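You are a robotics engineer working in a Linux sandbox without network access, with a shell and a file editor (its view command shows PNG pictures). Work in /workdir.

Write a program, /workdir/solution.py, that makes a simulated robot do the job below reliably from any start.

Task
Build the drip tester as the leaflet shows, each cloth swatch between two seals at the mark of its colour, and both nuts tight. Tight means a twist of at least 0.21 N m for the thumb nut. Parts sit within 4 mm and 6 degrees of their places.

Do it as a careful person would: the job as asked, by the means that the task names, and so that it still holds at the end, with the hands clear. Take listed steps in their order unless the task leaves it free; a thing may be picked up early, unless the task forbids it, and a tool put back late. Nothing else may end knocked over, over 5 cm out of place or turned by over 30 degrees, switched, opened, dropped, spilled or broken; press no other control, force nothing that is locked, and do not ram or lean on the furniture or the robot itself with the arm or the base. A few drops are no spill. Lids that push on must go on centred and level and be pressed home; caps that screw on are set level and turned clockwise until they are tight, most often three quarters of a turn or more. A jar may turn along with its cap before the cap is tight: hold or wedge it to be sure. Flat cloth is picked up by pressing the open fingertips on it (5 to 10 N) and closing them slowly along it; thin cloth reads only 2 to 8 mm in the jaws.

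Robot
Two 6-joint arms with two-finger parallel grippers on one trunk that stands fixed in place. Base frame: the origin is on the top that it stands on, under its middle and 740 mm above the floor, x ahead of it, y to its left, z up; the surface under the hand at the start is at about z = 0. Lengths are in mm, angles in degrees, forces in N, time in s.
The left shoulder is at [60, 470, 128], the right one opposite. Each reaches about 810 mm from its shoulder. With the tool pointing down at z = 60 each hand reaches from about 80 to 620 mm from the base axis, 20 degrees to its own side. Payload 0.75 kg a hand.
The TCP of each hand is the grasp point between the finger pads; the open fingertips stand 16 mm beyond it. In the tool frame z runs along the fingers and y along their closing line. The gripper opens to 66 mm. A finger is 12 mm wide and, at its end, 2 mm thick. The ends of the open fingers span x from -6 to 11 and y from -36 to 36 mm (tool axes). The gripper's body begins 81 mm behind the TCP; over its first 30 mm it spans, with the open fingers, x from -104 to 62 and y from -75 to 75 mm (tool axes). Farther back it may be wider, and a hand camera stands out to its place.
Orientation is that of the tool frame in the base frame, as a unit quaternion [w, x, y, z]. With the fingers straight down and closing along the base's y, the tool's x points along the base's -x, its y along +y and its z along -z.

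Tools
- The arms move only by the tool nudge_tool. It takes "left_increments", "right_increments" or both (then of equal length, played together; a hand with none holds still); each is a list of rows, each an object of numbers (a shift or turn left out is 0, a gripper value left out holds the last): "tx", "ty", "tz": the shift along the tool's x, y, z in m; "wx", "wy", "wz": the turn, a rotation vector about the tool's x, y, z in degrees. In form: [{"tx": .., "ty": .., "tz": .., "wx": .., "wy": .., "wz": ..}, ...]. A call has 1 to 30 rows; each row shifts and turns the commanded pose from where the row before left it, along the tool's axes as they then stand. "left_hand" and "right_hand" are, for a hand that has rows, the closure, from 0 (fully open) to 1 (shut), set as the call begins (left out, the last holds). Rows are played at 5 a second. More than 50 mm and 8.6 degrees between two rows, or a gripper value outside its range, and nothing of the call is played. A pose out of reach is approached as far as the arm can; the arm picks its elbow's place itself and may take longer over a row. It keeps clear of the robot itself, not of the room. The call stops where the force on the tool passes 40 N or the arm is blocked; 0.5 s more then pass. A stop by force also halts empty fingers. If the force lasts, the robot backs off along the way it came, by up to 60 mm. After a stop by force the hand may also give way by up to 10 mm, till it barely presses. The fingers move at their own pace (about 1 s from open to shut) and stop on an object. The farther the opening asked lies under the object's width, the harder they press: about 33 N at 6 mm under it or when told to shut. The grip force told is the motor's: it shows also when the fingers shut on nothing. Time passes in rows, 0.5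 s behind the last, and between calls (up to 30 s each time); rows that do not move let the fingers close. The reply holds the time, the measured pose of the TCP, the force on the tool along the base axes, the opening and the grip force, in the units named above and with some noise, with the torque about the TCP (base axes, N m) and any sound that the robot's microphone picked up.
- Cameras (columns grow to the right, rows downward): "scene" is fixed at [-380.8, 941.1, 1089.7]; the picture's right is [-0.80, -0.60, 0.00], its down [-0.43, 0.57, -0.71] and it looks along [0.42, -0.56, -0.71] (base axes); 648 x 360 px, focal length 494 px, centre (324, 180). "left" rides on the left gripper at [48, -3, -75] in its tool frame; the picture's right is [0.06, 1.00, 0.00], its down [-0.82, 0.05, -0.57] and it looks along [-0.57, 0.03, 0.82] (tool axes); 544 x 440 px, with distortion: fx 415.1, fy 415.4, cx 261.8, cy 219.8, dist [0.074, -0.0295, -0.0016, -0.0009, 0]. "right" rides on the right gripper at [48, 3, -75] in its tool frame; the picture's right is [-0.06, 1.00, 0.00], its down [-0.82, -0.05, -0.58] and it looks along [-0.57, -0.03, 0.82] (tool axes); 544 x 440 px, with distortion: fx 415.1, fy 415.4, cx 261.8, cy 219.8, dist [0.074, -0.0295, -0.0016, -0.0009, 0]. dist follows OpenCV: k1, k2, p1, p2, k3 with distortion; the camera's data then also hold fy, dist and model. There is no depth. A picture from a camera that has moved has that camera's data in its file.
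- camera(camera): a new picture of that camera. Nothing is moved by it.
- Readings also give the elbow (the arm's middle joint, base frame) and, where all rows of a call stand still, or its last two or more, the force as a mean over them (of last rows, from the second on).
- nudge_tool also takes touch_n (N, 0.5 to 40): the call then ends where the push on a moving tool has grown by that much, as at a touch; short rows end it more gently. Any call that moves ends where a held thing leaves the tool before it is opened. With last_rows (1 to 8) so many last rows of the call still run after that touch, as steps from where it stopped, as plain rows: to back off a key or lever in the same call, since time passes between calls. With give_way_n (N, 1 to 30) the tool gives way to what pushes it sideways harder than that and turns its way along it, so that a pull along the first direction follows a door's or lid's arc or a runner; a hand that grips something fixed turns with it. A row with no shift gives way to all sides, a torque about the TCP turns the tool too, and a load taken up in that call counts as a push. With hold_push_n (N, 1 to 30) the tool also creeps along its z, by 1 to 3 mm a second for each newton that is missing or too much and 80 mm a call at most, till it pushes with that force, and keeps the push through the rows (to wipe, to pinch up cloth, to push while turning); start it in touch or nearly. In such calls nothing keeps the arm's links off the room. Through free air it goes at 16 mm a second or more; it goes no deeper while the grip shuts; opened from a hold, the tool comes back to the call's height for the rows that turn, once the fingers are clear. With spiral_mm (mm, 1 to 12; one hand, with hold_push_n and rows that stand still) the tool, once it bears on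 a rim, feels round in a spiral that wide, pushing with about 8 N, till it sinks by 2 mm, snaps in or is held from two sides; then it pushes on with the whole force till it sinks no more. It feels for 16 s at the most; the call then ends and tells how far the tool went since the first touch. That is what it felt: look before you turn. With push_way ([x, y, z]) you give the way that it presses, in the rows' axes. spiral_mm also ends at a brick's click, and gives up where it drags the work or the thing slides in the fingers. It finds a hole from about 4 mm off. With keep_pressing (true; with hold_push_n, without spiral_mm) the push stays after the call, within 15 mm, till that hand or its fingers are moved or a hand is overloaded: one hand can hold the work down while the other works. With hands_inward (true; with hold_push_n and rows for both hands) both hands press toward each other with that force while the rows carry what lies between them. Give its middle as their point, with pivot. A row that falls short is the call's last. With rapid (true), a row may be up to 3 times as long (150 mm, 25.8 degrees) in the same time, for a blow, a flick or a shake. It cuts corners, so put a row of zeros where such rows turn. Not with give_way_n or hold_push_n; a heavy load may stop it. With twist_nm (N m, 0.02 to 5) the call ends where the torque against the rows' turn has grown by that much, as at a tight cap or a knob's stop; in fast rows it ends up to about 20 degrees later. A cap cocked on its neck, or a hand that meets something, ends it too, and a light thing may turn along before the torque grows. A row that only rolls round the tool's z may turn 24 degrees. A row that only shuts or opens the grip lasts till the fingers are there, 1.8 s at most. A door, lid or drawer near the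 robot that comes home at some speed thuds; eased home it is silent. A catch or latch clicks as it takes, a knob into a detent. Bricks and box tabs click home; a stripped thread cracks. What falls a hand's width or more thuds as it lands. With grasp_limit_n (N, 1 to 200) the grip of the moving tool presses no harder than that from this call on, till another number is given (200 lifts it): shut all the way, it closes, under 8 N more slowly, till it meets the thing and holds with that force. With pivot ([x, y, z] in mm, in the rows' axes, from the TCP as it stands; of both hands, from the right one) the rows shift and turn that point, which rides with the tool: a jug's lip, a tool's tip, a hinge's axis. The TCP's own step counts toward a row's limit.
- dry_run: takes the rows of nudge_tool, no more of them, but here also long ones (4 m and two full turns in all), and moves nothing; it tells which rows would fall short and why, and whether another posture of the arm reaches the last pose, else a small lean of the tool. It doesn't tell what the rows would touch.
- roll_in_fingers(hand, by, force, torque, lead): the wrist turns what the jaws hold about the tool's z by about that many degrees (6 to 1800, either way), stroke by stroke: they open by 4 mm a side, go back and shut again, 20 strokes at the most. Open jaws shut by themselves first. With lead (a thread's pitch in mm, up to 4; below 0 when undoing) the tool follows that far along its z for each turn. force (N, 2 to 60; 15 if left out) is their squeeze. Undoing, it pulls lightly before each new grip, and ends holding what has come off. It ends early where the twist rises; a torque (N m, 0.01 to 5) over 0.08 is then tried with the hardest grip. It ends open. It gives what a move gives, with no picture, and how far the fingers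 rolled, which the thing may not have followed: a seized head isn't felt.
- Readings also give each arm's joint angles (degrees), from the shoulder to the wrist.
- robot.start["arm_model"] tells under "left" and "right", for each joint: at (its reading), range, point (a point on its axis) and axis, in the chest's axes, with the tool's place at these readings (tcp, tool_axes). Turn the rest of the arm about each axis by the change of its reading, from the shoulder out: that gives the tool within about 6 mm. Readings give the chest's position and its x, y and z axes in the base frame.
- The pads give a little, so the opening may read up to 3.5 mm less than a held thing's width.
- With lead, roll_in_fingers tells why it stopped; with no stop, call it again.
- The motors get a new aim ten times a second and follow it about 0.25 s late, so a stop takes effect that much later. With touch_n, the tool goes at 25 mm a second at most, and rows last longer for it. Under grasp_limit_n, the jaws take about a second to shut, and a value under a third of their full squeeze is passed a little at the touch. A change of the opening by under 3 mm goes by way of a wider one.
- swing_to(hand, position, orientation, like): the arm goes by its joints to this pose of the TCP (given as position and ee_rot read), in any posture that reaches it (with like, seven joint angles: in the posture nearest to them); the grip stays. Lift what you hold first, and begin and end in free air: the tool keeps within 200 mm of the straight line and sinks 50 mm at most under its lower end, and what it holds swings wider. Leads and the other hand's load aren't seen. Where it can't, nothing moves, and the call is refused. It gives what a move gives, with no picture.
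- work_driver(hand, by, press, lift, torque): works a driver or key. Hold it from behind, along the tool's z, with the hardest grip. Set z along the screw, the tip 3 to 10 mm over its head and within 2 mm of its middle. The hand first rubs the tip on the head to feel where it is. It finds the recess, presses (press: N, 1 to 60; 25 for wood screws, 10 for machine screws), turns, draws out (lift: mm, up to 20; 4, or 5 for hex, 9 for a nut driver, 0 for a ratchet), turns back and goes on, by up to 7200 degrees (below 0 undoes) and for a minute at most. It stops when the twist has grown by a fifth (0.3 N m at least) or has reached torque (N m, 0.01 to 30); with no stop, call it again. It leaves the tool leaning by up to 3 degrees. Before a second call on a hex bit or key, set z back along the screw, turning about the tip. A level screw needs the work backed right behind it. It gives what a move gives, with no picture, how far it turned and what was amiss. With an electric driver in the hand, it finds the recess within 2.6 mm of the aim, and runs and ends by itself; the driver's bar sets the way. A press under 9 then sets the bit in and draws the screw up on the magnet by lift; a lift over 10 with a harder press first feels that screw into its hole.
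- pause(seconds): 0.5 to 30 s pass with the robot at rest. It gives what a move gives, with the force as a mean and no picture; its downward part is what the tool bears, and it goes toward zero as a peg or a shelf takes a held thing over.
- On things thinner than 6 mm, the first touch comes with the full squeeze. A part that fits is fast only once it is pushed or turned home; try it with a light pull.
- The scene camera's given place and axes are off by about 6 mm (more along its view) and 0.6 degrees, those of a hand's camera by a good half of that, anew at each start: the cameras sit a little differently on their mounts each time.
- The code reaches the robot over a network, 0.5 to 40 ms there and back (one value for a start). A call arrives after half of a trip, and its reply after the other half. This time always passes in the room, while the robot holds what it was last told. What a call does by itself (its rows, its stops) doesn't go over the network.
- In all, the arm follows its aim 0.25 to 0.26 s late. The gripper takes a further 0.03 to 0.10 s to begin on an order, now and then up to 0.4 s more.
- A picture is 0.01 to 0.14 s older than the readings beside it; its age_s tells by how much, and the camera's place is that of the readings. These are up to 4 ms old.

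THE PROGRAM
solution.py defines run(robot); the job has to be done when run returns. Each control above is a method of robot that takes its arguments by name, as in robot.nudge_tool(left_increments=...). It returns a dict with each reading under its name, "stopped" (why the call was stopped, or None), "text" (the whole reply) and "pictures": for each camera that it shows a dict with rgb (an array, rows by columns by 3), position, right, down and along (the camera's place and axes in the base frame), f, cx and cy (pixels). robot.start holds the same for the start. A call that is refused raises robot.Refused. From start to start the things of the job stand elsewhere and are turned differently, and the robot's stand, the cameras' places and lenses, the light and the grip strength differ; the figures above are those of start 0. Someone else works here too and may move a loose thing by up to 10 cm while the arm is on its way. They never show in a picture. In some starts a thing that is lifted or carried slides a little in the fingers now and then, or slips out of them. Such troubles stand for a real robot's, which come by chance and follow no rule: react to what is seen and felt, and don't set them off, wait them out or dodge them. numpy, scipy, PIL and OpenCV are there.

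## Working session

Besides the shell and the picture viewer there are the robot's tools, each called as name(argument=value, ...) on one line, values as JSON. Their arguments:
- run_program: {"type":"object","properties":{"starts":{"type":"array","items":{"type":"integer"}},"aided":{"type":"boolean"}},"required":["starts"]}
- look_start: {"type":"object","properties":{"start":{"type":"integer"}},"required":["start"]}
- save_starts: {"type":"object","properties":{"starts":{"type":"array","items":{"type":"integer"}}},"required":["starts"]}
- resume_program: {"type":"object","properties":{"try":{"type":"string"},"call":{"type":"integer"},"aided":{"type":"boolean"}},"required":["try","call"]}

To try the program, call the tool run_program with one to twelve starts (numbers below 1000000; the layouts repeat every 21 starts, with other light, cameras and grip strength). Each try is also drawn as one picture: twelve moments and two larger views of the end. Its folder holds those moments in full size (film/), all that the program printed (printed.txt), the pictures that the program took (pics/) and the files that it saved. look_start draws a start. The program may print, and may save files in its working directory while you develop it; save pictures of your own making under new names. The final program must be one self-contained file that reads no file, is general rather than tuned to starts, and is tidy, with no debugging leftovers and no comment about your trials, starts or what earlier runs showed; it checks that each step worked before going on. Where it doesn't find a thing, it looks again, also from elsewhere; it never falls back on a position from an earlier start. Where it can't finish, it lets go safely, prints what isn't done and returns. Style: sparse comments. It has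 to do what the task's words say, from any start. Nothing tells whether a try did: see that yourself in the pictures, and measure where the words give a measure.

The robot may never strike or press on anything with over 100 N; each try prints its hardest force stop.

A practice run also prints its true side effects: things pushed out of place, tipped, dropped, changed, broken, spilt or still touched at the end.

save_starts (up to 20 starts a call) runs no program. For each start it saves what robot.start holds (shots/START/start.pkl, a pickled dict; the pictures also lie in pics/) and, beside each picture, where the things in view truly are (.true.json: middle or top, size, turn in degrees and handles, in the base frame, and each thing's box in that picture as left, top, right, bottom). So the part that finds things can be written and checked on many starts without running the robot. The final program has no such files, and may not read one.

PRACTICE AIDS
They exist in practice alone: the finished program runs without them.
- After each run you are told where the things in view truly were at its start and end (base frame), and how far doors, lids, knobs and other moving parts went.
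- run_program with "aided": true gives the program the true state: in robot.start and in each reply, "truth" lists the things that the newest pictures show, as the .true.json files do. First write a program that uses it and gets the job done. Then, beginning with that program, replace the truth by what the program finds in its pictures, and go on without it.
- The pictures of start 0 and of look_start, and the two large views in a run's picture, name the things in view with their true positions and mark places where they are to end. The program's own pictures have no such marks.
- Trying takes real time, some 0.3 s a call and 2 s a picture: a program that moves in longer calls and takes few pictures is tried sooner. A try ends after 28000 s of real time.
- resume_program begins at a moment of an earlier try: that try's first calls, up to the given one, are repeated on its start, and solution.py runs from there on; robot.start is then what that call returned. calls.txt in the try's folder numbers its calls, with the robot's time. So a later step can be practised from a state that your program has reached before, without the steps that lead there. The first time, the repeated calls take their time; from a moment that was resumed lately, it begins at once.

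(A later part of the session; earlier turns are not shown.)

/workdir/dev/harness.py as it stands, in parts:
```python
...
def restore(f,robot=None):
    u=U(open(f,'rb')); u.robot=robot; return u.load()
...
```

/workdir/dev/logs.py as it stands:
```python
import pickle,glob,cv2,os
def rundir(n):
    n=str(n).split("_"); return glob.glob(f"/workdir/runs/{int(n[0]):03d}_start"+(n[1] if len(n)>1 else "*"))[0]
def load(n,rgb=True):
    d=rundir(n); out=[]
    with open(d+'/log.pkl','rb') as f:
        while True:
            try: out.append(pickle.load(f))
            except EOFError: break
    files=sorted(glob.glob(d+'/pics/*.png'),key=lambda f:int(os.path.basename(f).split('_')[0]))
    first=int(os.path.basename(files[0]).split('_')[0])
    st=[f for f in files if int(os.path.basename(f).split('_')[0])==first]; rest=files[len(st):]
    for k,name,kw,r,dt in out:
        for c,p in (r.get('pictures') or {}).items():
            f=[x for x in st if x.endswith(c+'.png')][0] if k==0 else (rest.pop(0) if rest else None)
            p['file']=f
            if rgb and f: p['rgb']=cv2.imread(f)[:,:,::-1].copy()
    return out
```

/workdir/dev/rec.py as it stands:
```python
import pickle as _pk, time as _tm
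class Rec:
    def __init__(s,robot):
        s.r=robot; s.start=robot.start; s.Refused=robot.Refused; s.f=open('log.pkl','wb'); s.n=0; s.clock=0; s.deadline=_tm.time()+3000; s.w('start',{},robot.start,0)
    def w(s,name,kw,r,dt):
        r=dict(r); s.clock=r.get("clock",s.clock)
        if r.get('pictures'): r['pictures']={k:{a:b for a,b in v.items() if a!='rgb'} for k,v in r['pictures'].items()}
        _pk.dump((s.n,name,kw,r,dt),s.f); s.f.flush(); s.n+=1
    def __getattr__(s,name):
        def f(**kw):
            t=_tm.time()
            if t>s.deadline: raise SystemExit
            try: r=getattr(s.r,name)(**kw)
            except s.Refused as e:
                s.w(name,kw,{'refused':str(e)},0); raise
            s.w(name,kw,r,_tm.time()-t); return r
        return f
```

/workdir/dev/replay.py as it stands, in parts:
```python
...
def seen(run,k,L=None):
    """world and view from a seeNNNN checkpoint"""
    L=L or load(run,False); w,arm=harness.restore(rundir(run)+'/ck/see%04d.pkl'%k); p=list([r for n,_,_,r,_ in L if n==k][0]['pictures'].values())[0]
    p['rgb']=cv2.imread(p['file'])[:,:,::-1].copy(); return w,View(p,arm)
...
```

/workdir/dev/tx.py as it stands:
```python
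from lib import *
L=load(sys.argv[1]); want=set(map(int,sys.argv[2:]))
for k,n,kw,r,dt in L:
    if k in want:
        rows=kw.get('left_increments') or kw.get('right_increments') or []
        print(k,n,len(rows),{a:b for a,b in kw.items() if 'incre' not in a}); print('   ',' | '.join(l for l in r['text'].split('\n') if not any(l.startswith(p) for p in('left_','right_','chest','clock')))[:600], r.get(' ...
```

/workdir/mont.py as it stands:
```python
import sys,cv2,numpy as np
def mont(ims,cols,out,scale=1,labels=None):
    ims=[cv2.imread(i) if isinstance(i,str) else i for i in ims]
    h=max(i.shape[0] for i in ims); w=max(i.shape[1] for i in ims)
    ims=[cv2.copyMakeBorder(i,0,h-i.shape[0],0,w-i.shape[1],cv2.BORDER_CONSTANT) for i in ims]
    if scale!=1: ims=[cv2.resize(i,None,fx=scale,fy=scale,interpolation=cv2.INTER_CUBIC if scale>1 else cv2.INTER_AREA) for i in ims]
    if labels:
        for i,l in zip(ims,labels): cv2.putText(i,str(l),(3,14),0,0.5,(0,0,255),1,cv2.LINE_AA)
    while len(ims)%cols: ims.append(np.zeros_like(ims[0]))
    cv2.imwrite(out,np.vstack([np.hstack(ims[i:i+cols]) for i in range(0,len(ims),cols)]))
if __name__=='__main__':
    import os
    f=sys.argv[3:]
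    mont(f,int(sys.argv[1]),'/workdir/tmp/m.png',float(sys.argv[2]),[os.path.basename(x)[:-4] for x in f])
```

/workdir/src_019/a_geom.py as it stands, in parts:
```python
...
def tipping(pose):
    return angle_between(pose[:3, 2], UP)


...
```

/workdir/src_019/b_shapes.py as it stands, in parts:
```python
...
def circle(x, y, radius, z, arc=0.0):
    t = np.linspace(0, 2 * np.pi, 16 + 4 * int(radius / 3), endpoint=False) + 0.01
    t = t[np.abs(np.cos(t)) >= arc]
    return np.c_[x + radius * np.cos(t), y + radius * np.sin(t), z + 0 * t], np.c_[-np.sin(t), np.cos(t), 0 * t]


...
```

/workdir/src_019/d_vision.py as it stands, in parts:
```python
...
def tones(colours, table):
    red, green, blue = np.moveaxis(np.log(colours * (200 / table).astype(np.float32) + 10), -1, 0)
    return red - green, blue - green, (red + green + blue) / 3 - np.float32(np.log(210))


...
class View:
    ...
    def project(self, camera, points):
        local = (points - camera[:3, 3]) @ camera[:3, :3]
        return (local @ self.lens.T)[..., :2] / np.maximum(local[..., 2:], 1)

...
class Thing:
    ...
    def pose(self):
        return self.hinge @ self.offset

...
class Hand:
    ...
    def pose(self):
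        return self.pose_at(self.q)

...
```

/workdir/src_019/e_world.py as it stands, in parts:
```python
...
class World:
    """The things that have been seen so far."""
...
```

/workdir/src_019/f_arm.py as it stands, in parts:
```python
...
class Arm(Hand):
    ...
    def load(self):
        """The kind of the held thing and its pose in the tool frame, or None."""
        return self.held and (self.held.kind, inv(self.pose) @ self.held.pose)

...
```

```bash
cd /workdir; cat dev/ov.py dev/p4.py dev/d1.py; ls runs/019_start56/ runs/019_start56/film; for s in 56 57 60 61 63 64 65; do echo $s $(ls runs/019_start$s/ov | tail -5) $(ls runs/019_start$s/ck | grep -v see | tail -3); done
```

```text
import sys; sys.path[:0]=['/workdir','/workdir/dev']
from mont import *
from logs import rundir
d=rundir(sys.argv[1]); cols=int(sys.argv[2]); sc=float(sys.argv[3])
mont([f'{d}/ov/{int(a):04d}.jpg' for a in sys.argv[4:]],cols,'/workdir/tmp/m.png',sc,sys.argv[4:])
# plan from a checkpoint till the step is done: p4.py run call [kind flip]
from lib import *
import harness
Arm.allowed=lambda s,p: norm((p[:3,3]-SHOULDER[s.name])[:2])>170
def plan(job,n=6):
    step=[st for st in job.steps if not all(s.done for s in st)][0]; out=[]
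    while (seats:=[s for s in step if not s.done]) and len(out)<n:
        t0=time.time(); job.examine=lambda *a:0
        try: t,tr,seat=job.next_move(seats)
        except Trouble as e: out.append('FAIL '+str(e)); break
        out.append('%s(%.0f)%s tilt %.0f c%.0f -> %s(%.0f) %s [%.0fs]'%(t.kind.name[:4],tipping(t.pose),tr.arm.name[0],angle_between(tr.relative[:3,2],-UP),tr.cost,seat.support.kind.name[:4] if seat.support else '',tipping(seat.pose),seat.pose[:2,3].round(),time.time()-t0))
        seat.take(t); seat.done=True
    return out
if __name__=='__main__':
    job=harness.restore(rundir(sys.argv[1])+'/ck/%04d.pkl'%int(sys.argv[2]))
    if len(sys.argv)>3:
        t=[t for t in job.loose(harness.KN[sys.argv[3]])][0]; print(tipping(t.pose))
        if sys.argv[4]=='flip': t.offset=t.both_ways[1]
        else: t.put(None,frame(t.pose[:3,3]*[1,1,0]),t.kind.resting(int(sys.argv[4])),[1]*6)
    print('\n'.join(plan(job)))
# replay see checkpoints: d1.py run call...
from replay import *
ims=[]; run=None
for a in sys.argv[1:]:
    if '_' in a: run=a; L=load(run,False); continue
    w,v=seen(run,int(a),L); lost=[t for t in w.things if t.lost]; t0=time.time()
    conv=World.convincing
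    def c2(s,view,fit,where):
        r=conv(s,view,fit,where); t=fit.thing
        if os.environ.get('V') and fit.agreement>float(os.environ['V']): print('     ',t.kind.name,t.pose[:3,3].round(),'tip %.0f ag %.2f n %d vag %.1f expo %.2f fill %.2f new %.2f ev %.0f'%(tipping(t.pose),fit.agreement,fit.count,fit.vagueness(),s.exposure(view,t),s.filling(view,t),s.filling(view,t,where),fit.evidence()),r)
        return r
    World.convincing=c2; w.see(v); World.convincing=conv
    print(run,a,'%.1fs'%(time.time()-t0),[(t.kind.name,t.pose[:3,3].round(),'tip %.0f'%tipping(t.pose),'lost' if t.lost else '%.2f'%t.agreement) for t in lost])
    v.grade(v.arm.table); ims.append(cv2.resize(overlay(w,v),None,fx=.5,fy=.5,interpolation=cv2.INTER_AREA)); cv2.putText(ims[-1],run+' '+a,(2,16),0,.55,(0,0,255),1)
ims+=[0*ims[0]]*(-len(ims)%3 if len(ims)>3 else 0)
cv2.imwrite('/workdir/tmp/m.png',np.vstack([np.hstack(ims[i:i+3]) for i in range(0,len(ims),3)]))
runs/019_start56/:
calls.txt
ck
film
film.png
log.pkl
ov
pics
printed.txt
solution.py
trace.txt

runs/019_start56/film:
00_0s.png
01_24s.png
02_49s.png
03_94s.png
04_124s.png
05_157s.png
06_186s.png
07_236s.png
08_296s.png
09_369s.png
10_460s.png
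11_565s.png
56 0436.jpg 0439.jpg 0441.jpg 0444.jpg 0446.jpg 0437.pkl 0442.pkl 0446.pkl
57 0716.jpg 0719.jpg 0721.jpg 0724.jpg 0726.jpg 0717.pkl 0722.pkl 0726.pkl
60 0356.jpg 0359.jpg 0361.jpg 0364.jpg 0366.jpg 0357.pkl 0362.pkl 0366.pkl
61 0467.jpg 0470.jpg 0472.jpg 0475.jpg 0477.jpg 0468.pkl 0473.pkl 0477.pkl
63 1431.jpg 1434.jpg 1436.jpg 1439.jpg 1441.jpg 1432.pkl 1437.pkl 1441.pkl
64 0695.jpg 0698.jpg 0700.jpg 0703.jpg 0705.jpg 0696.pkl 0701.pkl 0705.pkl
65 0761.jpg 0764.jpg 0766.jpg 0769.jpg 0771.jpg 0762.pkl 0767.pkl 0771.pkl
```

```bash
cd /workdir; cat > dev/ovs.py <<'E'
import sys; sys.path[:0]=['/workdir','/workdir/dev']
from mont import *
from logs import rundir
cols=int(sys.argv[1]); sc=float(sys.argv[2]); A=[a.split(':') for a in sys.argv[3:]]
mont([f'{rundir(r)}/ov/{int(a):04d}.jpg' for r,a in A],cols,'/workdir/tmp/m.png',sc,sys.argv[3:])
E
python dev/ovs.py 3 0.5 19_56:446 19_57:726 19_60:366 19_61:477 19_63:1441 19_65:771
```

```text
(no output)
```

View /workdir/tmp/m.png

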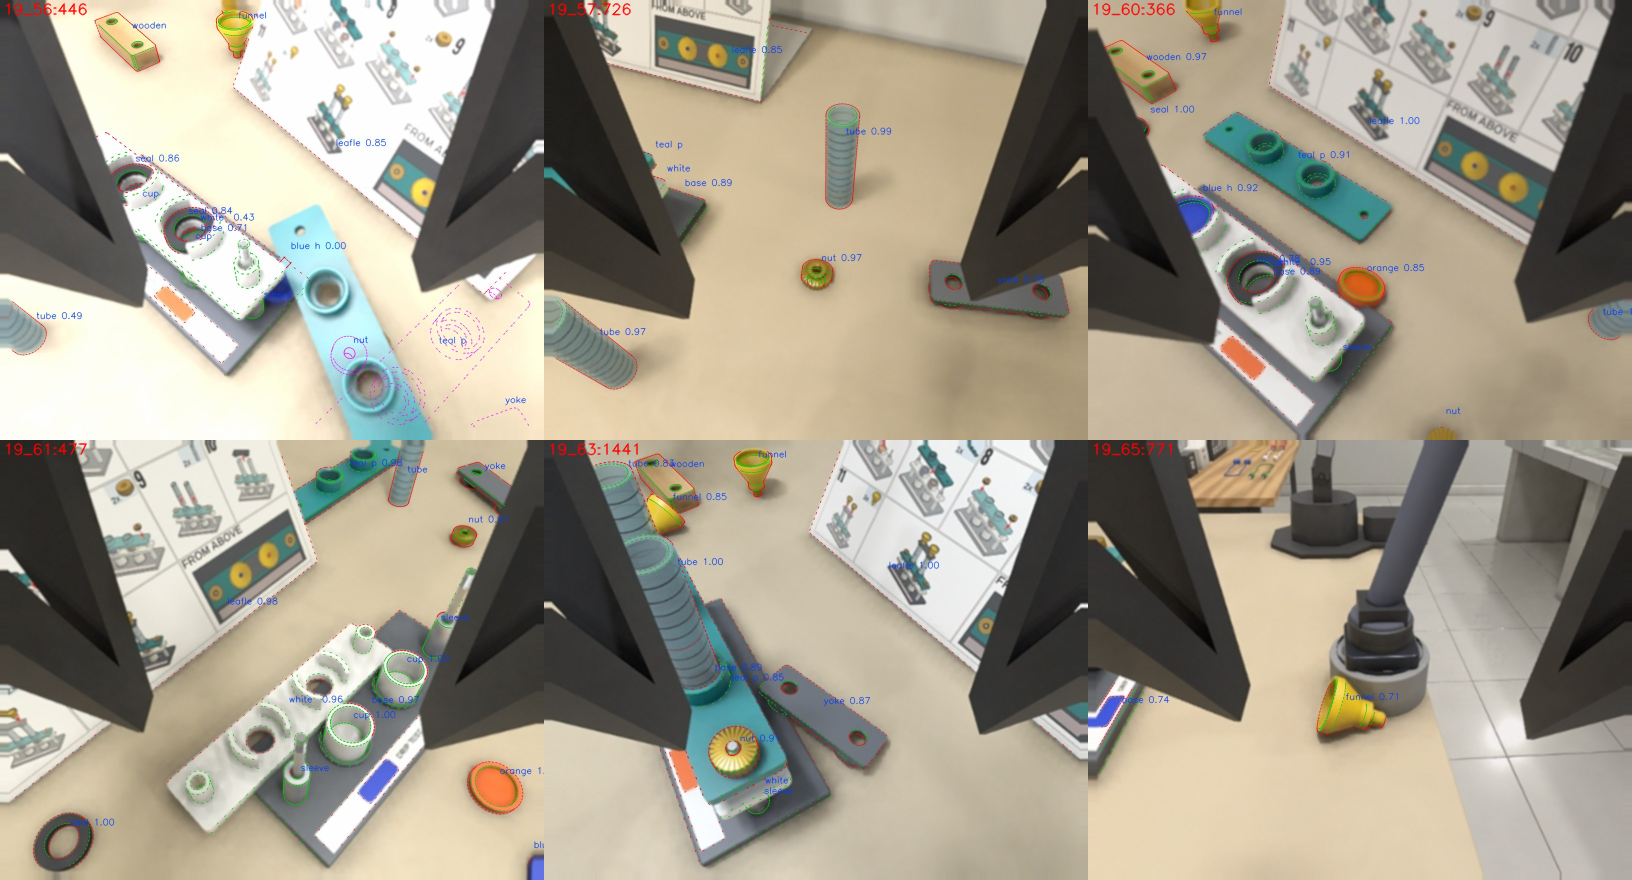

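```bash
cd /workdir; export OMP_NUM_THREADS=1 OPENBLAS_NUM_THREADS=1; (timeout 250 python dev/p4.py 19_57 726 & timeout 250 python dev/p4.py 19_64 705; wait); cat > tmp/q.py <<'E'
import sys; sys.path.insert(0,'/workdir/dev')
from lib import *
import harness
for r,c in (('19_57',726),('19_64',705)):
    job=harness.restore(rundir(r)+'/ck/%04d.pkl'%c)
    print(r,[(t.kind.name,t.pose[:3,3].round(),round(tipping(t.pose)),t.lost,t.askew) for t in job.world.things if not t.parent], len(job.world.failed), [sum(a.verdicts.values()) for a in job.arms],[len(a.verdicts) for a in job.arms])
E
python tmp/q.py; grep -E "^ (50[0-9]|51[0-9]|66[0-9]|67[0-9]) " runs/019_start57/trace.txt | cut -c1-160 | tail -22
```

```text
FAIL the nut can't be got at
nut(0)r tilt 10 c0 -> (0) [140. -40.] [1s]
nut(0)l tilt 0 c0 -> base(0) [290. 198.] [0s]
19_57 [('base', array([303., -80.,   0.]), 0, False, False), ('yoke', array([ 361., -519.,    0.]), 0, False, False), ('leaflet', array([540.,  22.,   0.]), 0, False, False), ('wooden block', array([419., 304.,   0.]), 0, False, False), ('funnel', array([271., 351.,   5.]), 10, False, True), ('funnel', array([ 39., 158.,   1.]), 1, False, True), ('tube', array([ 421., -343.,    0.]), 0, False, np.False_), ('tube', array([ 177., -227.,    0.]), 0, False, False), ('nut', array([ 312., -357.,    6.]), 99, False, True)] 0 [96, 124] [96, 134]
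19_64 [('base', array([280.,  92.,   0.]), 0, False, False), ('yoke', array([ 566., -234.,    0.]), 0, False, False), ('leaflet', array([488., 152.,   0.]), 0, False, False), ('wooden block', array([414., 462.,   0.]), 0, False, False), ('funnel', array([223., 337.,   1.]), 1, False, True), ('tube', array([ 361., -240.,    0.]), 0, False, np.False_), ('nut', array([ 234., -173.,   -0.]), 0, False, False), ('tube', array([  49., -265.,    0.]), 0, False, False)] 0 [19, 42] [125, 82]
 518   jaws 10.0 -> 10.1 
 519   r to [ 413.2 -362.8  170.8] miss [ 1.5  1.4  6.   0.3 -0.7  0. ] F [-0.  0. -1.]
 665 MOVE t=668 real=1024 nut [ 330. -351.   14.] tip 90 right cost 2.1 tilt 80 turn -179 -> table [ 437.01 -432.85   15.  ]
 665  pick
 667   r to [ 310.2 -357.2   74.5] miss [-0.6 -0.5 -0.2 -0.3  0.2 -0.1] F [ 0. -1.  2.]
 668   FOUND tube [(array([ 306., -405.,   16.]), 'tip 90', '0.99')]
 668   look tube:0.99 nut:0.62  B [303.4 -79.2]
 669   r to [ 314.9 -356.9   49. ] miss [-0.1  0.1  0.6 -0.1 -0.2  0.3] F [0. 0. 1.]
 670   look tube:0.97 nut:0.70  B [303.4 -79.2]
 670 TROUBLE the nut is not where it was
 670  recover
 671   jaws 51.9 -> 51.1 
 672   r to [ 307.8 -360.7   92.7] miss [-0.5  0.6 -1.   0.1 -0.   0.6] F [-0. -1. -2.]
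 672 MOVE t=687 real=1037 tube [ 306. -405.   16.] tip 90 right cost 4.8 tilt 45 turn 359 -> table [ 420. -340.    0.]
 672  pick
 673   r to [ 443.7 -351.2   67.2] miss [-1.1 -0.7 -3.7 -0.2  0.4  0. ] F [-3. -1.  0.]
 674   look   B [303.3 -79.2]
 675   r to [ 428.8 -356.6   51.5] miss [-0.   0.3  2.3  0.1 -0.   0.1] F [ 2.  1. -1.]
 676   look   B [303.2 -79.3]
 677   r to [ 424.7 -358.1   47.1] miss [ 0.4  0.2  1.6  0.2 -0.3  0.1] F [ 3.  1. -0.]
 678   r to [ 399.1 -368.1   20.3] miss [-0.4  0.4  1.4  0.2  0.1 -0.1] F [2. 2. 0.]
 679   jaws 0 -> 28.5 
```

```bash
cd /workdir; export OMP_NUM_THREADS=1 OPENBLAS_NUM_THREADS=1; cat > tmp/q.py <<'E'
import sys; sys.path.insert(0,'/workdir/dev')
from lib import *
import re,collections
for r in ('19_64','19_63','19_55'):
    L=load(r,False); C=collections.Counter(); ex={}
    for k,n,kw,rr,dt in L:
        if n=='dry_run':
            t=rr.get('text',rr.get('refused')); key=re.sub(r'-?\d+(\.\d+)?','#',t)[:330]; C[key]+=1; ex.setdefault(key,[]).append(k)
    print(r,sum(C.values()))
    for key,c in C.most_common(7): print(c,ex[key][0],ex[key][-1],key)
E
python tmp/q.py; python dev/tx.py 19_64 560 640 | cut -c1-700
```

```text
19_64 207
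100 516 642 left hand would fall short: row #, #, # (row #: the arm would meet the other arm; short by # mm and # degrees; another posture of the arm reaches the last pose)
61 40 668 every row is in reach
27 94 366 right hand would fall short: row #, #, # (row #: the arm would meet the other arm; short by # mm and # degrees; another posture of the arm reaches the last pose)
6 116 125 left hand would fall short: row # (row #: the arm would meet the robot's body; short by # mm and # degrees; no clear posture reaches the last pose from here; it does with the tool turned by [#, #, #] degrees about the base axes)
5 95 354 right hand would fall short: row #, # (row #: the arm would meet the other arm; short by # mm and # degrees; another posture of the arm reaches the last pose)
5 100 361 right hand would fall short: row #, #, # (row #: the arm would meet the other arm; short by # mm and # degrees; no clear posture reaches the last pose from here; it does with the tool turned by [#, #, #] degrees about the base axes)
2 363 365 right hand would fall short: row #, # (row #: the arm would meet the other arm; short by # mm and # degrees; no clear posture reaches the last pose from here; it does with the tool turned by [#, #, #] degrees about the base axes)
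19_63 834
558 39 1287 every row is in reach
92 605 970 right hand would fall short: row #, #, # (row #: the arm would meet the other arm; short by # mm and # degrees; another posture of the arm reaches the last pose)
78 1113 1220 left hand would fall short: row #, #, # (row #: the arm would meet the other arm; short by # mm and # degrees; another posture of the arm reaches the last pose)
41 1242 1286 left hand would fall short: row #, # (row #: the arm would meet the other arm; short by # mm and # degrees; no clear posture reaches the last pose from here; it does with the tool turned by [#, #, #] degrees about the base axes)
26 66 993 left hand would fall short: row # (row #: the arm would meet the robot's body; short by # mm and # degrees; no clear posture reaches the last pose from here; it does with the tool turned by [#, #, #] degrees about the base axes)
12 873 917 right hand would fall short: row #, # (row #: the arm would meet the other arm; short by # mm and # degrees; another posture of the arm reaches the last pose)
9 607 910 right hand would fall short: row #, #, # (row #: the arm would meet the other arm; short by # mm and # degrees; no clear posture reaches the last pose from here; it does with the tool turned by [#, #, #] degrees about the base axes)
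19_55 376
276 40 926 every row is in reach
35 628 720 left hand would fall short: row #, #, # (row #: the arm would meet the other arm; short by # mm and # degrees; another posture of the arm reaches the last pose)
22 123 354 left hand would fall short: row # (row #: the arm would meet the robot's body; short by # mm and # degrees; no clear posture reaches the last pose from here; it does with the tool turned by [#, #, #] degrees about the base axes)
9 614 791 right hand would fall short: row # (row #: the arm would meet the robot's body; short by # mm and # degrees; no clear posture reaches the last pose from here; it does with the tool turned by [#, #, #] degrees about the base axes)
8 460 475 right hand would fall short: row #, # (row #: the arm would meet the other arm; short by # mm and # degrees; another posture of the arm reaches the last pose)
6 826 832 left hand would fall short: row #, # (row #: the arm would meet the other arm; short by # mm and # degrees; no clear posture reaches the last pose from here)
4 121 471 right hand would fall short: row #, #, # (row #: the arm would meet the other arm; short by # mm and # degrees; another posture of the arm reaches the last pose)
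560 dry_run 5 {}
    every row is in reach None None
640 dry_run 5 {}
    left hand would fall short: row 3, 4, 5 (row 3: the arm would meet the other arm; short by 34.0 mm and 3.0 degrees; another posture of the arm reaches the last pose) None None
```

```bash
cd /workdir; for d in runs/017_start* runs/018_start* runs/019_start*; do awk -v d=$(basename $d) '/DROP/{dr=$1} / (pick|place|release|recover)$/{ph=$2; pc=$1} /slipped/{ if($1!=dr && n++<2) print d,$1,ph,$1-pc,$4,$5}' $d/trace.txt; done | head -40; python dev/ovs.py 3 0.5 $(ls runs/019_start54/ov | awk '$0>"0182" && $0<"0203"' | head -6 | sed 's/.jpg//; s/^/19_54:/')
```

```text
018_start43 596 place 1 tube slipped
018_start44 170 place 1 cup slipped
018_start47 458 pick 10 nut slipped
018_start48 92 place 7 sleeve slipped
018_start49 365 place 1 nut slipped
019_start57 167 place 1 white plate
019_start59 805 place 1 funnel slipped
019_start62 188 place 1 cup slipped
019_start63 58 place 4 sleeve slipped
019_start64 171 place 1 white plate
019_start65 675 place 1 funnel slipped
```

View /workdir/tmp/m.png

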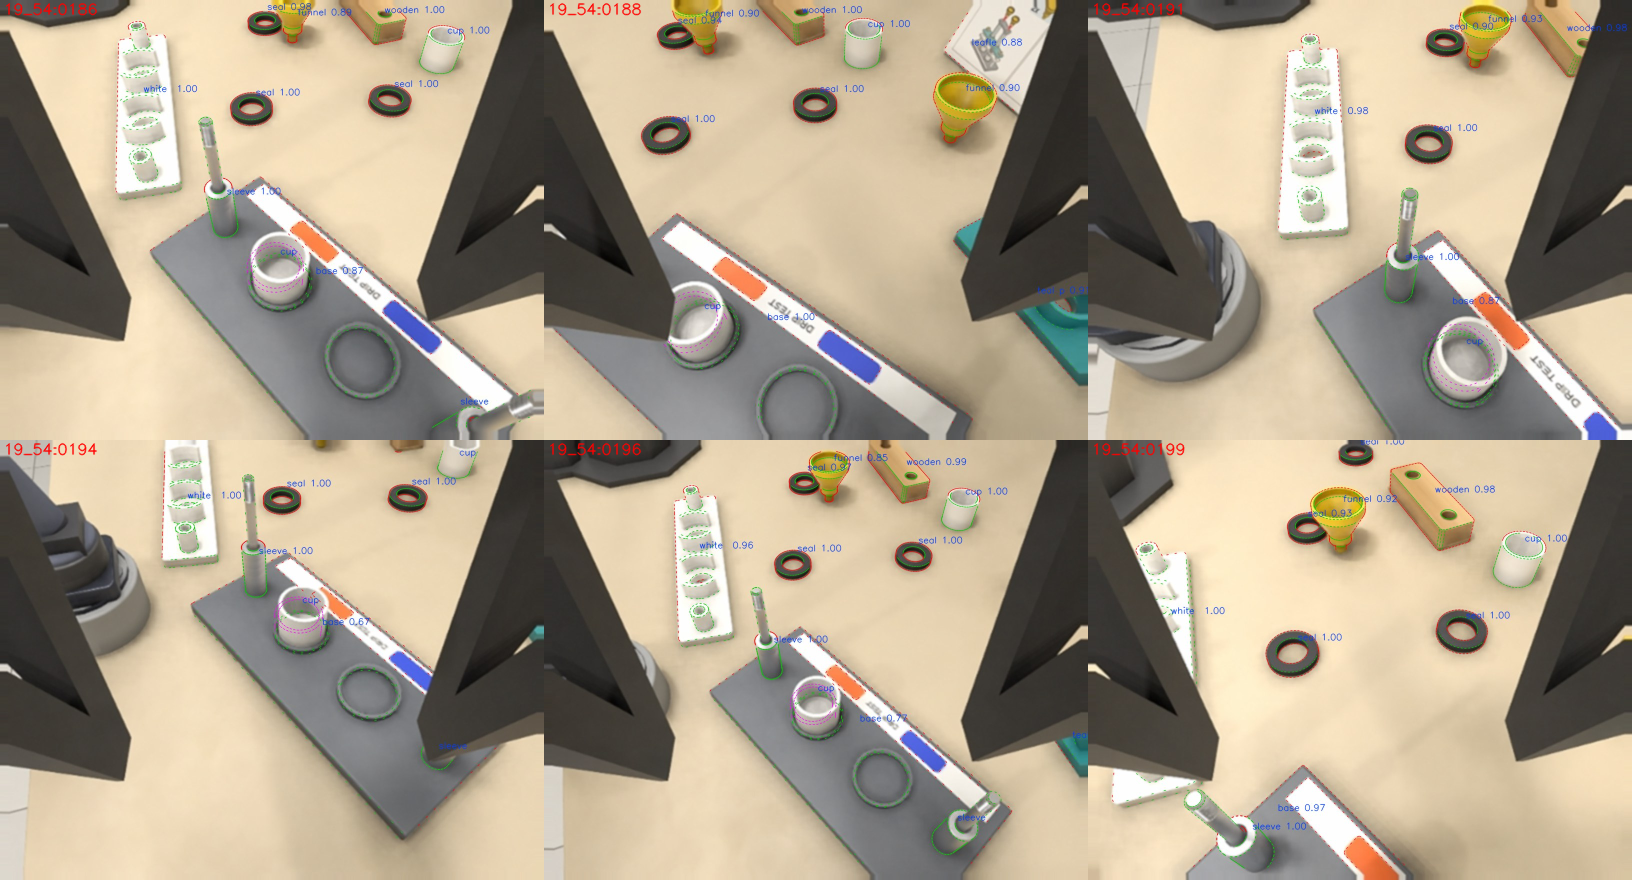

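```bash
cd /workdir; export OMP_NUM_THREADS=1 OPENBLAS_NUM_THREADS=1; cat dev/replay.py dev/d2.py; V=0.4 python dev/d1.py 19_54 186 191 196 19_56 405 446 | cut -c1-200
```

```text
from lib import *
import harness,re
def trace(run): return [l.rstrip('\n') for l in open(rundir(run)+'/trace.txt')]
def views(run,calls,L=None):
    """yields (job, view, call) for picture calls after the checkpoint that precedes calls[0]; caller must call see"""
    L=L or load(run,False); d=rundir(run); ck=max(f for f in glob.glob(d+'/ck/0*.pkl')+glob.glob(d+'/ck/1*.pkl') if int(f[-8:-4])<calls[0]); k0=int(ck[-8:-4]); job=harness.restore(ck); H={a.name:a for a in job.arms}
    for k,n,kw,r,dt in L:
        if k<=k0: continue
        if k>calls[-1]: break
        if 'left_position' in r:
            for a in job.arms: a.read(r)
        if n=='camera':
            p=r['pictures'][kw['camera']]; p['rgb']=cv2.imread(p['file'])[:,:,::-1].copy(); yield job,View(p,H[kw['camera']]),k
def seen(run,k,L=None):
    """world and view from a seeNNNN checkpoint"""
    L=L or load(run,False); w,arm=harness.restore(rundir(run)+'/ck/see%04d.pkl'%k); p=list([r for n,_,_,r,_ in L if n==k][0]['pictures'].values())[0]
    p['rgb']=cv2.imread(p['file'])[:,:,::-1].copy(); return w,View(p,arm)
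def picks(run,name):
    T=trace(run); out=[]
    for i,l in enumerate(T):
        m=re.match(r' *(\d+) MOVE t=\S+ real=\S+ '+name+r' \[(.*?)\]',l)
        if m:
            ks=[]
            for l2 in T[i+1:]:
                if 'jaws' in l2 or 'TROUBLE' in l2: break
                if ' look ' in l2: ks.append(int(l2.split()[0]))
            if ks: out.append((np.array(m[2].split(),float),ks))
    return out
# show the masks used by discovery: d2.py run call kind
from replay import *
w,v=seen(sys.argv[1],int(sys.argv[2])); kind=harness.KN[sys.argv[3]]
def disc(s,view,kinds):
    bare,odd=s.unexplained(view); im=np.clip(view.image[:,:,::-1],0,255).astype(np.uint8); m=np.dstack([bare*90,odd*255,((view.suits[kind.colour]>128)&(bare|odd))*255]).astype(np.uint8)
    cv2.imwrite('/workdir/tmp/m.png',cv2.resize(np.hstack([cv2.rotate(a,cv2.ROTATE_180) for a in (im,m)]),None,fx=1.4,fy=1.4))
    for seeds in s.candidates(view,kind,bare|odd): print(len(seeds),seeds[0][0][:3,3] if seeds else '')
World.discover=disc; w.see(v)
      cup [186. -85.  26.] tip 38 ag 0.55 n 11 vag 2.4 expo 0.92 fill 0.46 new 0.01 ev 16 False
      cup [199. -59.   0.] tip 0 ag 0.41 n 29 vag 0.4 expo 0.64 fill 0.61 new 0.14 ev 8 False
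      cup [199. -60.  36.] tip 180 ag 0.50 n 18 vag 0.5 expo 0.55 fill 0.65 new 0.24 ev 8 False
      cup [181. -78.  27.] tip 34 ag 0.42 n 12 vag 2.6 expo 1.03 fill 0.64 new 0.03 ev 2 False
19_54 186 2.0s [('cup', array([175., -76.,   0.]), 'tip 0', 'lost')]
      cup [ 197. -109.   25.] tip 38 ag 0.50 n 14 vag 2.5 expo 0.84 fill 0.81 new 0.04 ev 7 False
      cup [190. -93.  25.] tip 38 ag 0.70 n 10 vag 2.7 expo 0.95 fill 0.81 new 0.00 ev 7 False
      cup [196. -89.  12.] tip 36 ag 0.67 n 9 vag 2.6 expo 0.91 fill 0.81 new 0.00 ev 8 False
      cup [199. -98.  13.] tip 39 ag 0.43 n 14 vag 2.5 expo 0.91 fill 0.69 new 0.01 ev 5 False
      cup [-62. 253.  20.] tip 90 ag 0.79 n 14 vag 1.2 expo 0.65 fill 0.99 new 0.18 ev 11 False
      cup [-61. 315.  20.] tip 90 ag 0.79 n 14 vag 0.9 expo 0.81 fill 1.00 new 0.22 ev 5 False
      cup [-63. 265.  18.] tip 69 ag 0.81 n 16 vag 4.5 expo 0.76 fill 1.00 new 0.13 ev 10 False
      cup [-62. 298.  20.] tip 75 ag 0.57 n 7 vag 4.3 expo 0.83 fill 0.99 new 0.10 ev 0 False
      cup [-61. 271.  12.] tip 35 ag 0.50 n 6 vag 4.4 expo 0.73 fill 0.99 new 0.12 ev 1 False
      cup [-67. 271.  10.] tip 29 ag 0.50 n 6 vag 4.7 expo 0.78 fill 1.00 new 0.09 ev 3 False
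      cup [-62. -32.  19.] tip 74 ag 1.00 n 10 vag 4.0 expo 0.17 fill 1.00 new 0.57 ev 9 False
      cup [-61. -68.  20.] tip 90 ag 0.77 n 13 vag 1.2 expo 0.19 fill 1.00 new 0.66 ev 6 False
      cup [-61. -32.  20.] tip 90 ag 0.83 n 12 vag 1.3 expo 0.16 fill 1.00 new 0.66 ev 6 False
      cup [-64. -42.  13.] tip 42 ag 1.00 n 3 vag 2.9 expo 0.25 fill 0.94 new 0.68 ev 7 False
      cup [-67. -62.  11.] tip 30 ag 0.67 n 9 vag 3.9 expo 0.17 fill 0.98 new 0.69 ev 1 False
      cup [33. 48. 20.] tip 90 ag 0.50 n 26 vag 0.9 expo 0.34 fill 0.31 new 0.23 ev 6 False
      cup [30.  6. 20.] tip 90 ag 0.65 n 23 vag 0.9 expo 0.42 fill 0.43 new 0.20 ev 9 False
      cup [26. 28.  0.] tip 0 ag 0.50 n 14 vag 0.5 expo 0.40 fill 0.42 new 0.34 ev 16 False
      cup [ 7. 25. 13.] tip 45 ag 0.57 n 21 vag 3.2 expo 0.39 fill 0.42 new 0.32 ev 10 False
      cup [36. 37. 20.] tip 78 ag 0.64 n 25 vag 3.2 expo 0.28 fill 0.45 new 0.24 ev 9 False
      cup [26. 27. 36.] tip 180 ag 0.43 n 14 vag 0.6 expo 0.47 fill 0.35 new 0.19 ev 12 False
      cup [17. 27.  6.] tip 18 ag 0.47 n 17 vag 3.8 expo 0.33 fill 0.45 new 0.35 ev 7 False
      cup [23. 39. 19.] tip 72 ag 0.64 n 22 vag 3.0 expo 0.26 fill 0.42 new 0.26 ev 9 False
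      cup [12. 21. 11.] tip 31 ag 0.56 n 16 vag 3.4 expo 0.37 fill 0.32 new 0.29 ev 9 False
      cup [20. 23.  5.] tip 13 ag 0.53 n 15 vag 3.4 expo 0.37 fill 0.37 new 0.30 ev 8 False
19_54 191 3.5s [('cup', array([175., -76.,   0.]), 'tip 0', 'lost')]
      cup [183. -56.  11.] tip 33 ag 0.45 n 11 vag 2.9 expo 0.82 fill 0.56 new 0.00 ev 12 False
      cup [184. -74.  25.] tip 36 ag 0.50 n 8 vag 2.8 expo 0.88 fill 0.31 new 0.03 ev 2 False
      cup [199. -56.   0.] tip 0 ag 0.48 n 29 vag 0.4 expo 0.62 fill 0.64 new 0.14 ev 8 False
      cup [183. -73.  26.] tip 38 ag 0.42 n 12 vag 2.9 expo 1.01 fill 0.66 new 0.00 ev 4 False
      cup [188. -50.   5.] tip 17 ag 0.41 n 22 vag 3.2 expo 0.74 fill 0.84 new 0.00 ev 6 False
      cup [-61. -74.  20.] tip 76 ag 0.85 n 13 vag 4.0 expo 0.24 fill 1.00 new 0.95 ev 5 False
      cup [-61. -53.  20.] tip 90 ag 0.86 n 14 vag 1.6 expo 0.28 fill 1.00 new 0.95 ev 6 False
      cup [-61. -91.  20.] tip 90 ag 1.00 n 14 vag 1.1 expo 0.25 fill 1.00 new 0.95 ev 11 False
      cup [ -62. -101.   19.] tip 75 ag 0.80 n 15 vag 3.5 expo 0.25 fill 1.00 new 0.95 ev 8 False
      cup [ -64. -105.   13.] tip 42 ag 0.71 n 7 vag 3.2 expo 0.21 fill 1.00 new 0.93 ev 4 False
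      cup [ -66. -104.   10.] tip 26 ag 0.67 n 9 vag 4.0 expo 0.22 fill 0.98 new 0.91 ev 3 False
      cup [-53. -81.   5.] tip 15 ag 0.67 n 3 vag 3.6 expo 0.30 fill 0.94 new 0.76 ev -2 False
      cup [-67. -72.   6.] tip 26 ag 0.67 n 3 vag 3.2 expo 0.19 fill 0.95 new 0.89 ev 6 False
      cup [10. 26. 13.] tip 40 ag 0.92 n 13 vag 3.6 expo 0.20 fill 0.95 new 0.76 ev 13 False
      cup [28.  9. 20.] tip 90 ag 0.94 n 16 vag 0.9 expo 0.27 fill 0.94 new 0.67 ev 11 False
      cup [22. 44. 20.] tip 90 ag 0.94 n 16 vag 0.9 expo 0.19 fill 0.93 new 0.64 ev 13 False
      cup [37. 35. 19.] tip 72 ag 0.93 n 15 vag 3.9 expo 0.20 fill 0.96 new 0.68 ev 10 False
      cup [27. 28.  0.] tip 0 ag 1.00 n 8 vag 0.8 expo 0.29 fill 0.92 new 0.88 ev 18 False
      cup [38. 36. 20.] tip 76 ag 0.87 n 15 vag 4.4 expo 0.20 fill 0.89 new 0.61 ev 9 False
      cup [27. 27. 36.] tip 180 ag 0.88 n 8 vag 0.8 expo 0.33 fill 0.91 new 0.81 ev 15 False
      cup [18. 27.  6.] tip 18 ag 1.00 n 11 vag 4.1 expo 0.21 fill 0.92 new 0.85 ev 6 False
      cup [20. 39. 12.] tip 38 ag 1.00 n 11 vag 3.9 expo 0.25 fill 0.94 new 0.79 ev 11 False
      cup [27. 28.  5.] tip 11 ag 1.00 n 8 vag 3.5 expo 0.26 fill 0.94 new 0.82 ev 12 False
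19_54 196 2.7s [('cup', array([175., -76.,   0.]), 'tip 0', 'lost')]Traceback (most recent call last):
  File "/workdir/dev/d1.py", line 6, in <module>
    w,v=seen(run,int(a),L); lost=[t for t in w.things if t.lost]; t0=time.time()
        ~~~~^^^^^^^^^^^^^^
  File "/workdir/dev/replay.py", line 16, in seen
    L=L or load(run,False); w,arm=harness.restore(rundir(run)+'/ck/see%04d.pkl'%k); p=list([r for n,_,_,r,_ in L if n==k][0]['pictures'].values())[0]
                                  ~~~~~~~~~~~~~~~^^^^^^^^^^^^^^^^^^^^^^^^^^^^^^^^^
  File "/workdir/dev/harness.py", line 19, in restore
    u=U(open(f,'rb')); u.robot=robot; return u.load()
        ~~~~^^^^^^^^
FileNotFoundError: [Errno 2] No such file or directory: '/workdir/runs/019_start56/ck/see0405.pkl'
```

```bash
cd /workdir; export OMP_NUM_THREADS=1 OPENBLAS_NUM_THREADS=1; ls runs/019_start56/ck | grep see04 | tr '\n' ' '; V=0.2 python dev/d1.py 19_56 404 406 409 411 414 446| cut -c1-200 | grep -v -E "^ +(nut|tube|yoke)" | head -40
```

```text
see0404.pkl see0406.pkl see0409.pkl see0411.pkl see0414.pkl see0416.pkl see0419.pkl see0421.pkl see0424.pkl see0426.pkl see0429.pkl see0431.pkl see0434.pkl see0436.pkl see0439.pkl see0441.pkl see0444.pkl see0446.pkl 19_56 404 1.4s [('teal plate', array([ 382., -255.,    0.]), 'tip 0', 'lost'), ('tube', array([ 169., -237.,    0.]), 'tip 0', 'lost')]
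19_56 406 1.6s [('teal plate', array([ 382., -255.,    0.]), 'tip 0', 'lost'), ('nut', array([ 338., -206.,   -0.]), 'tip 0', 'lost'), ('tube', array([ 169., -236.,    0.]), 'tip 0', 'lost')]
19_56 409 1.2s [('teal plate', array([ 382., -255.,    0.]), 'tip 0', 'lost'), ('nut', array([ 338., -206.,   -0.]), 'tip 0', 'lost'), ('tube', array([ 169., -236.,    0.]), 'tip 0', 'lost')]
19_56 411 1.4s [('teal plate', array([ 382., -255.,    0.]), 'tip 0', 'lost'), ('nut', array([ 338., -206.,   -0.]), 'tip 0', 'lost'), ('tube', array([ 169., -236.,    0.]), 'tip 0', 'lost')]
19_56 414 1.1s [('yoke', array([ 367., -371.,    0.]), 'tip 0', 'lost'), ('teal plate', array([ 382., -255.,    0.]), 'tip 0', 'lost'), ('nut', array([ 338., -206.,   -0.]), 'tip 0', 'lost'), ('tube',
19_56 446 1.5s [('yoke', array([ 367., -371.,    0.]), 'tip 0', 'lost'), ('teal plate', array([ 382., -255.,    0.]), 'tip 0', 'lost'), ('nut', array([ 338., -206.,   -0.]), 'tip 0', 'lost'), ('tube',
```

View /workdir/tmp/m.png

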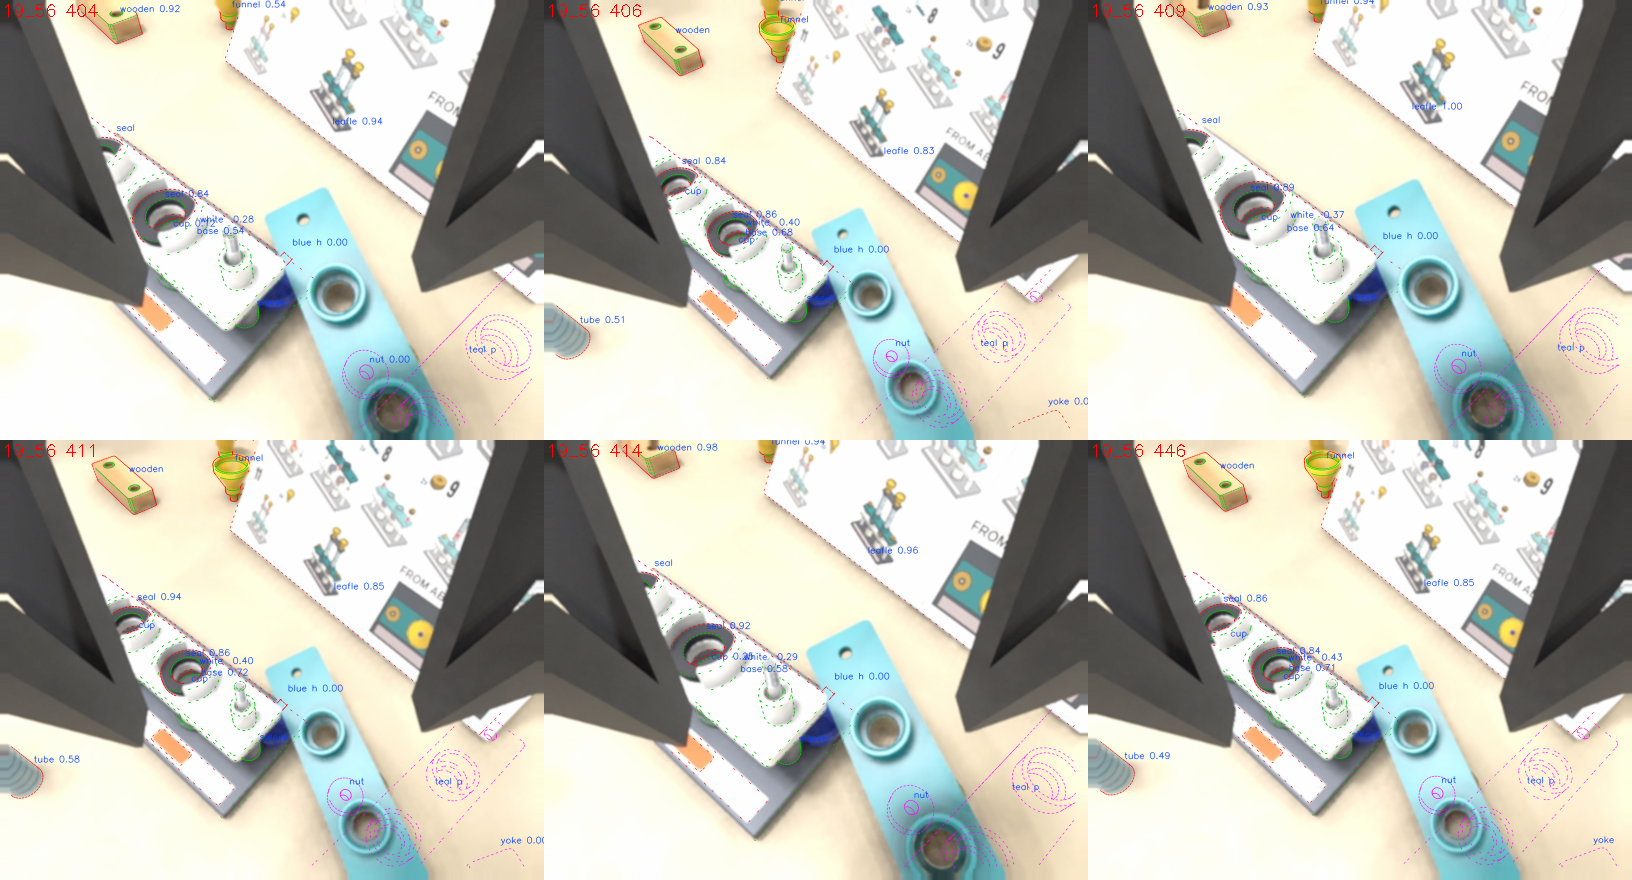

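```bash
cd /workdir; export OMP_NUM_THREADS=1 OPENBLAS_NUM_THREADS=1; python dev/d2.py 19_56 406 "teal plate"; cat > tmp/q.py <<'E'
import sys; sys.path.insert(0,'/workdir/dev')
from replay import *
w,v=seen('19_56',406); print(v.arm.table); im=cv2.rotate(v.image,cv2.ROTATE_180); T=tones(im,v.arm.table)
for x,y in [(300,230),(310,255),(345,335),(355,350),(380,420),(400,420),(420,300),(200,410),(100,380),(260,130),(280,400)]: print(x,y,im[y,x].round(),[round(float(t[y,x]),2) for t in T])
E
python tmp/q.py
```

```text
12 [ 327.49 -260.33    0.  ]
6 [392.64 -77.55   0.  ]
[231.66 212.76 179.5 ]
300 230 [ 67. 112. 112.] [-0.53, 0.15, -0.73]
310 255 [176. 247. 255.] [-0.4, 0.19, 0.07]
345 335 [192. 254. 254.] [-0.35, 0.17, 0.11]
355 350 [180. 237. 250.] [-0.34, 0.21, 0.06]
380 420 [104. 168. 178.] [-0.53, 0.21, -0.33]
400 420 [ 88. 166. 175.] [-0.66, 0.21, -0.38]
420 300 [255. 254. 221.] [-0.08, 0.03, 0.15]
200 410 [255. 254. 240.] [-0.08, 0.11, 0.18]
100 380 [255. 254. 241.] [-0.08, 0.11, 0.18]
260 130 [255. 241. 206.] [-0.03, 0.01, 0.11]
280 400 [255. 255. 227.] [-0.08, 0.05, 0.16]
```

View /workdir/tmp/m.png

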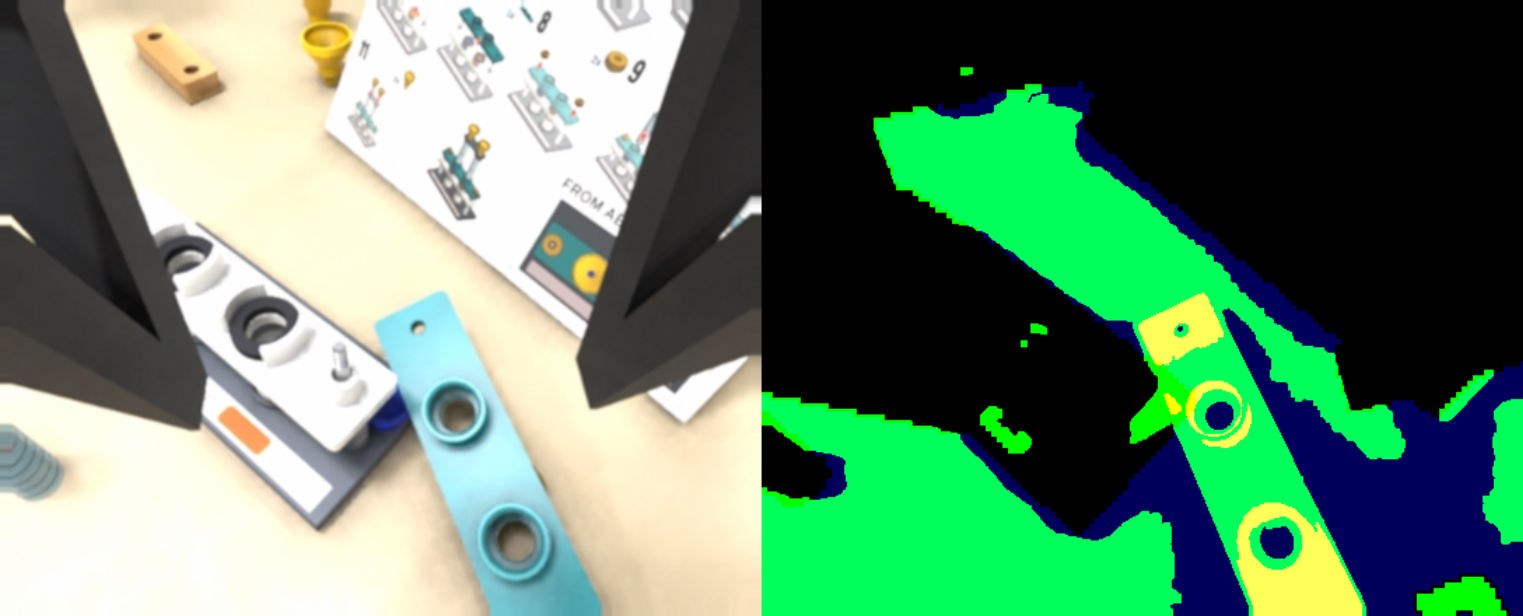

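```bash
cd /workdir; export OMP_NUM_THREADS=1 OPENBLAS_NUM_THREADS=1; cat > tmp/q.py <<'E'
import sys; sys.path.insert(0,'/workdir/dev')
from replay import *
ims=[]
for r,k in (('19_54',191),('19_54',194),('19_65',int(sorted(glob.glob('/workdir/runs/019_start65/ck/see*'))[-1][-8:-4]))):
    w,v=seen(r,k); World.discover=lambda *a:0; w.see(v); im=np.clip(v.image[:,:,::-1],0,255).astype(np.uint8).copy(); C=v.arm.camera
    for rad,z,c in ((50,0,(0,0,255)),(50,30,(0,255,0)),(40,0,(255,0,0)),(22,80,(0,255,255))):
        t=np.linspace(0,6.28,60)
        for u in v.project(C,np.c_[rad*np.cos(t),rad*np.sin(t),z+0*t]): cv2.circle(im,tuple(u.astype(int).tolist()),1,c,-1)
    ims.append(cv2.rotate(im,cv2.ROTATE_180))
cv2.imwrite('/workdir/tmp/m.png',np.hstack(ims))
E
python tmp/q.py
```

```text
(no output)
```

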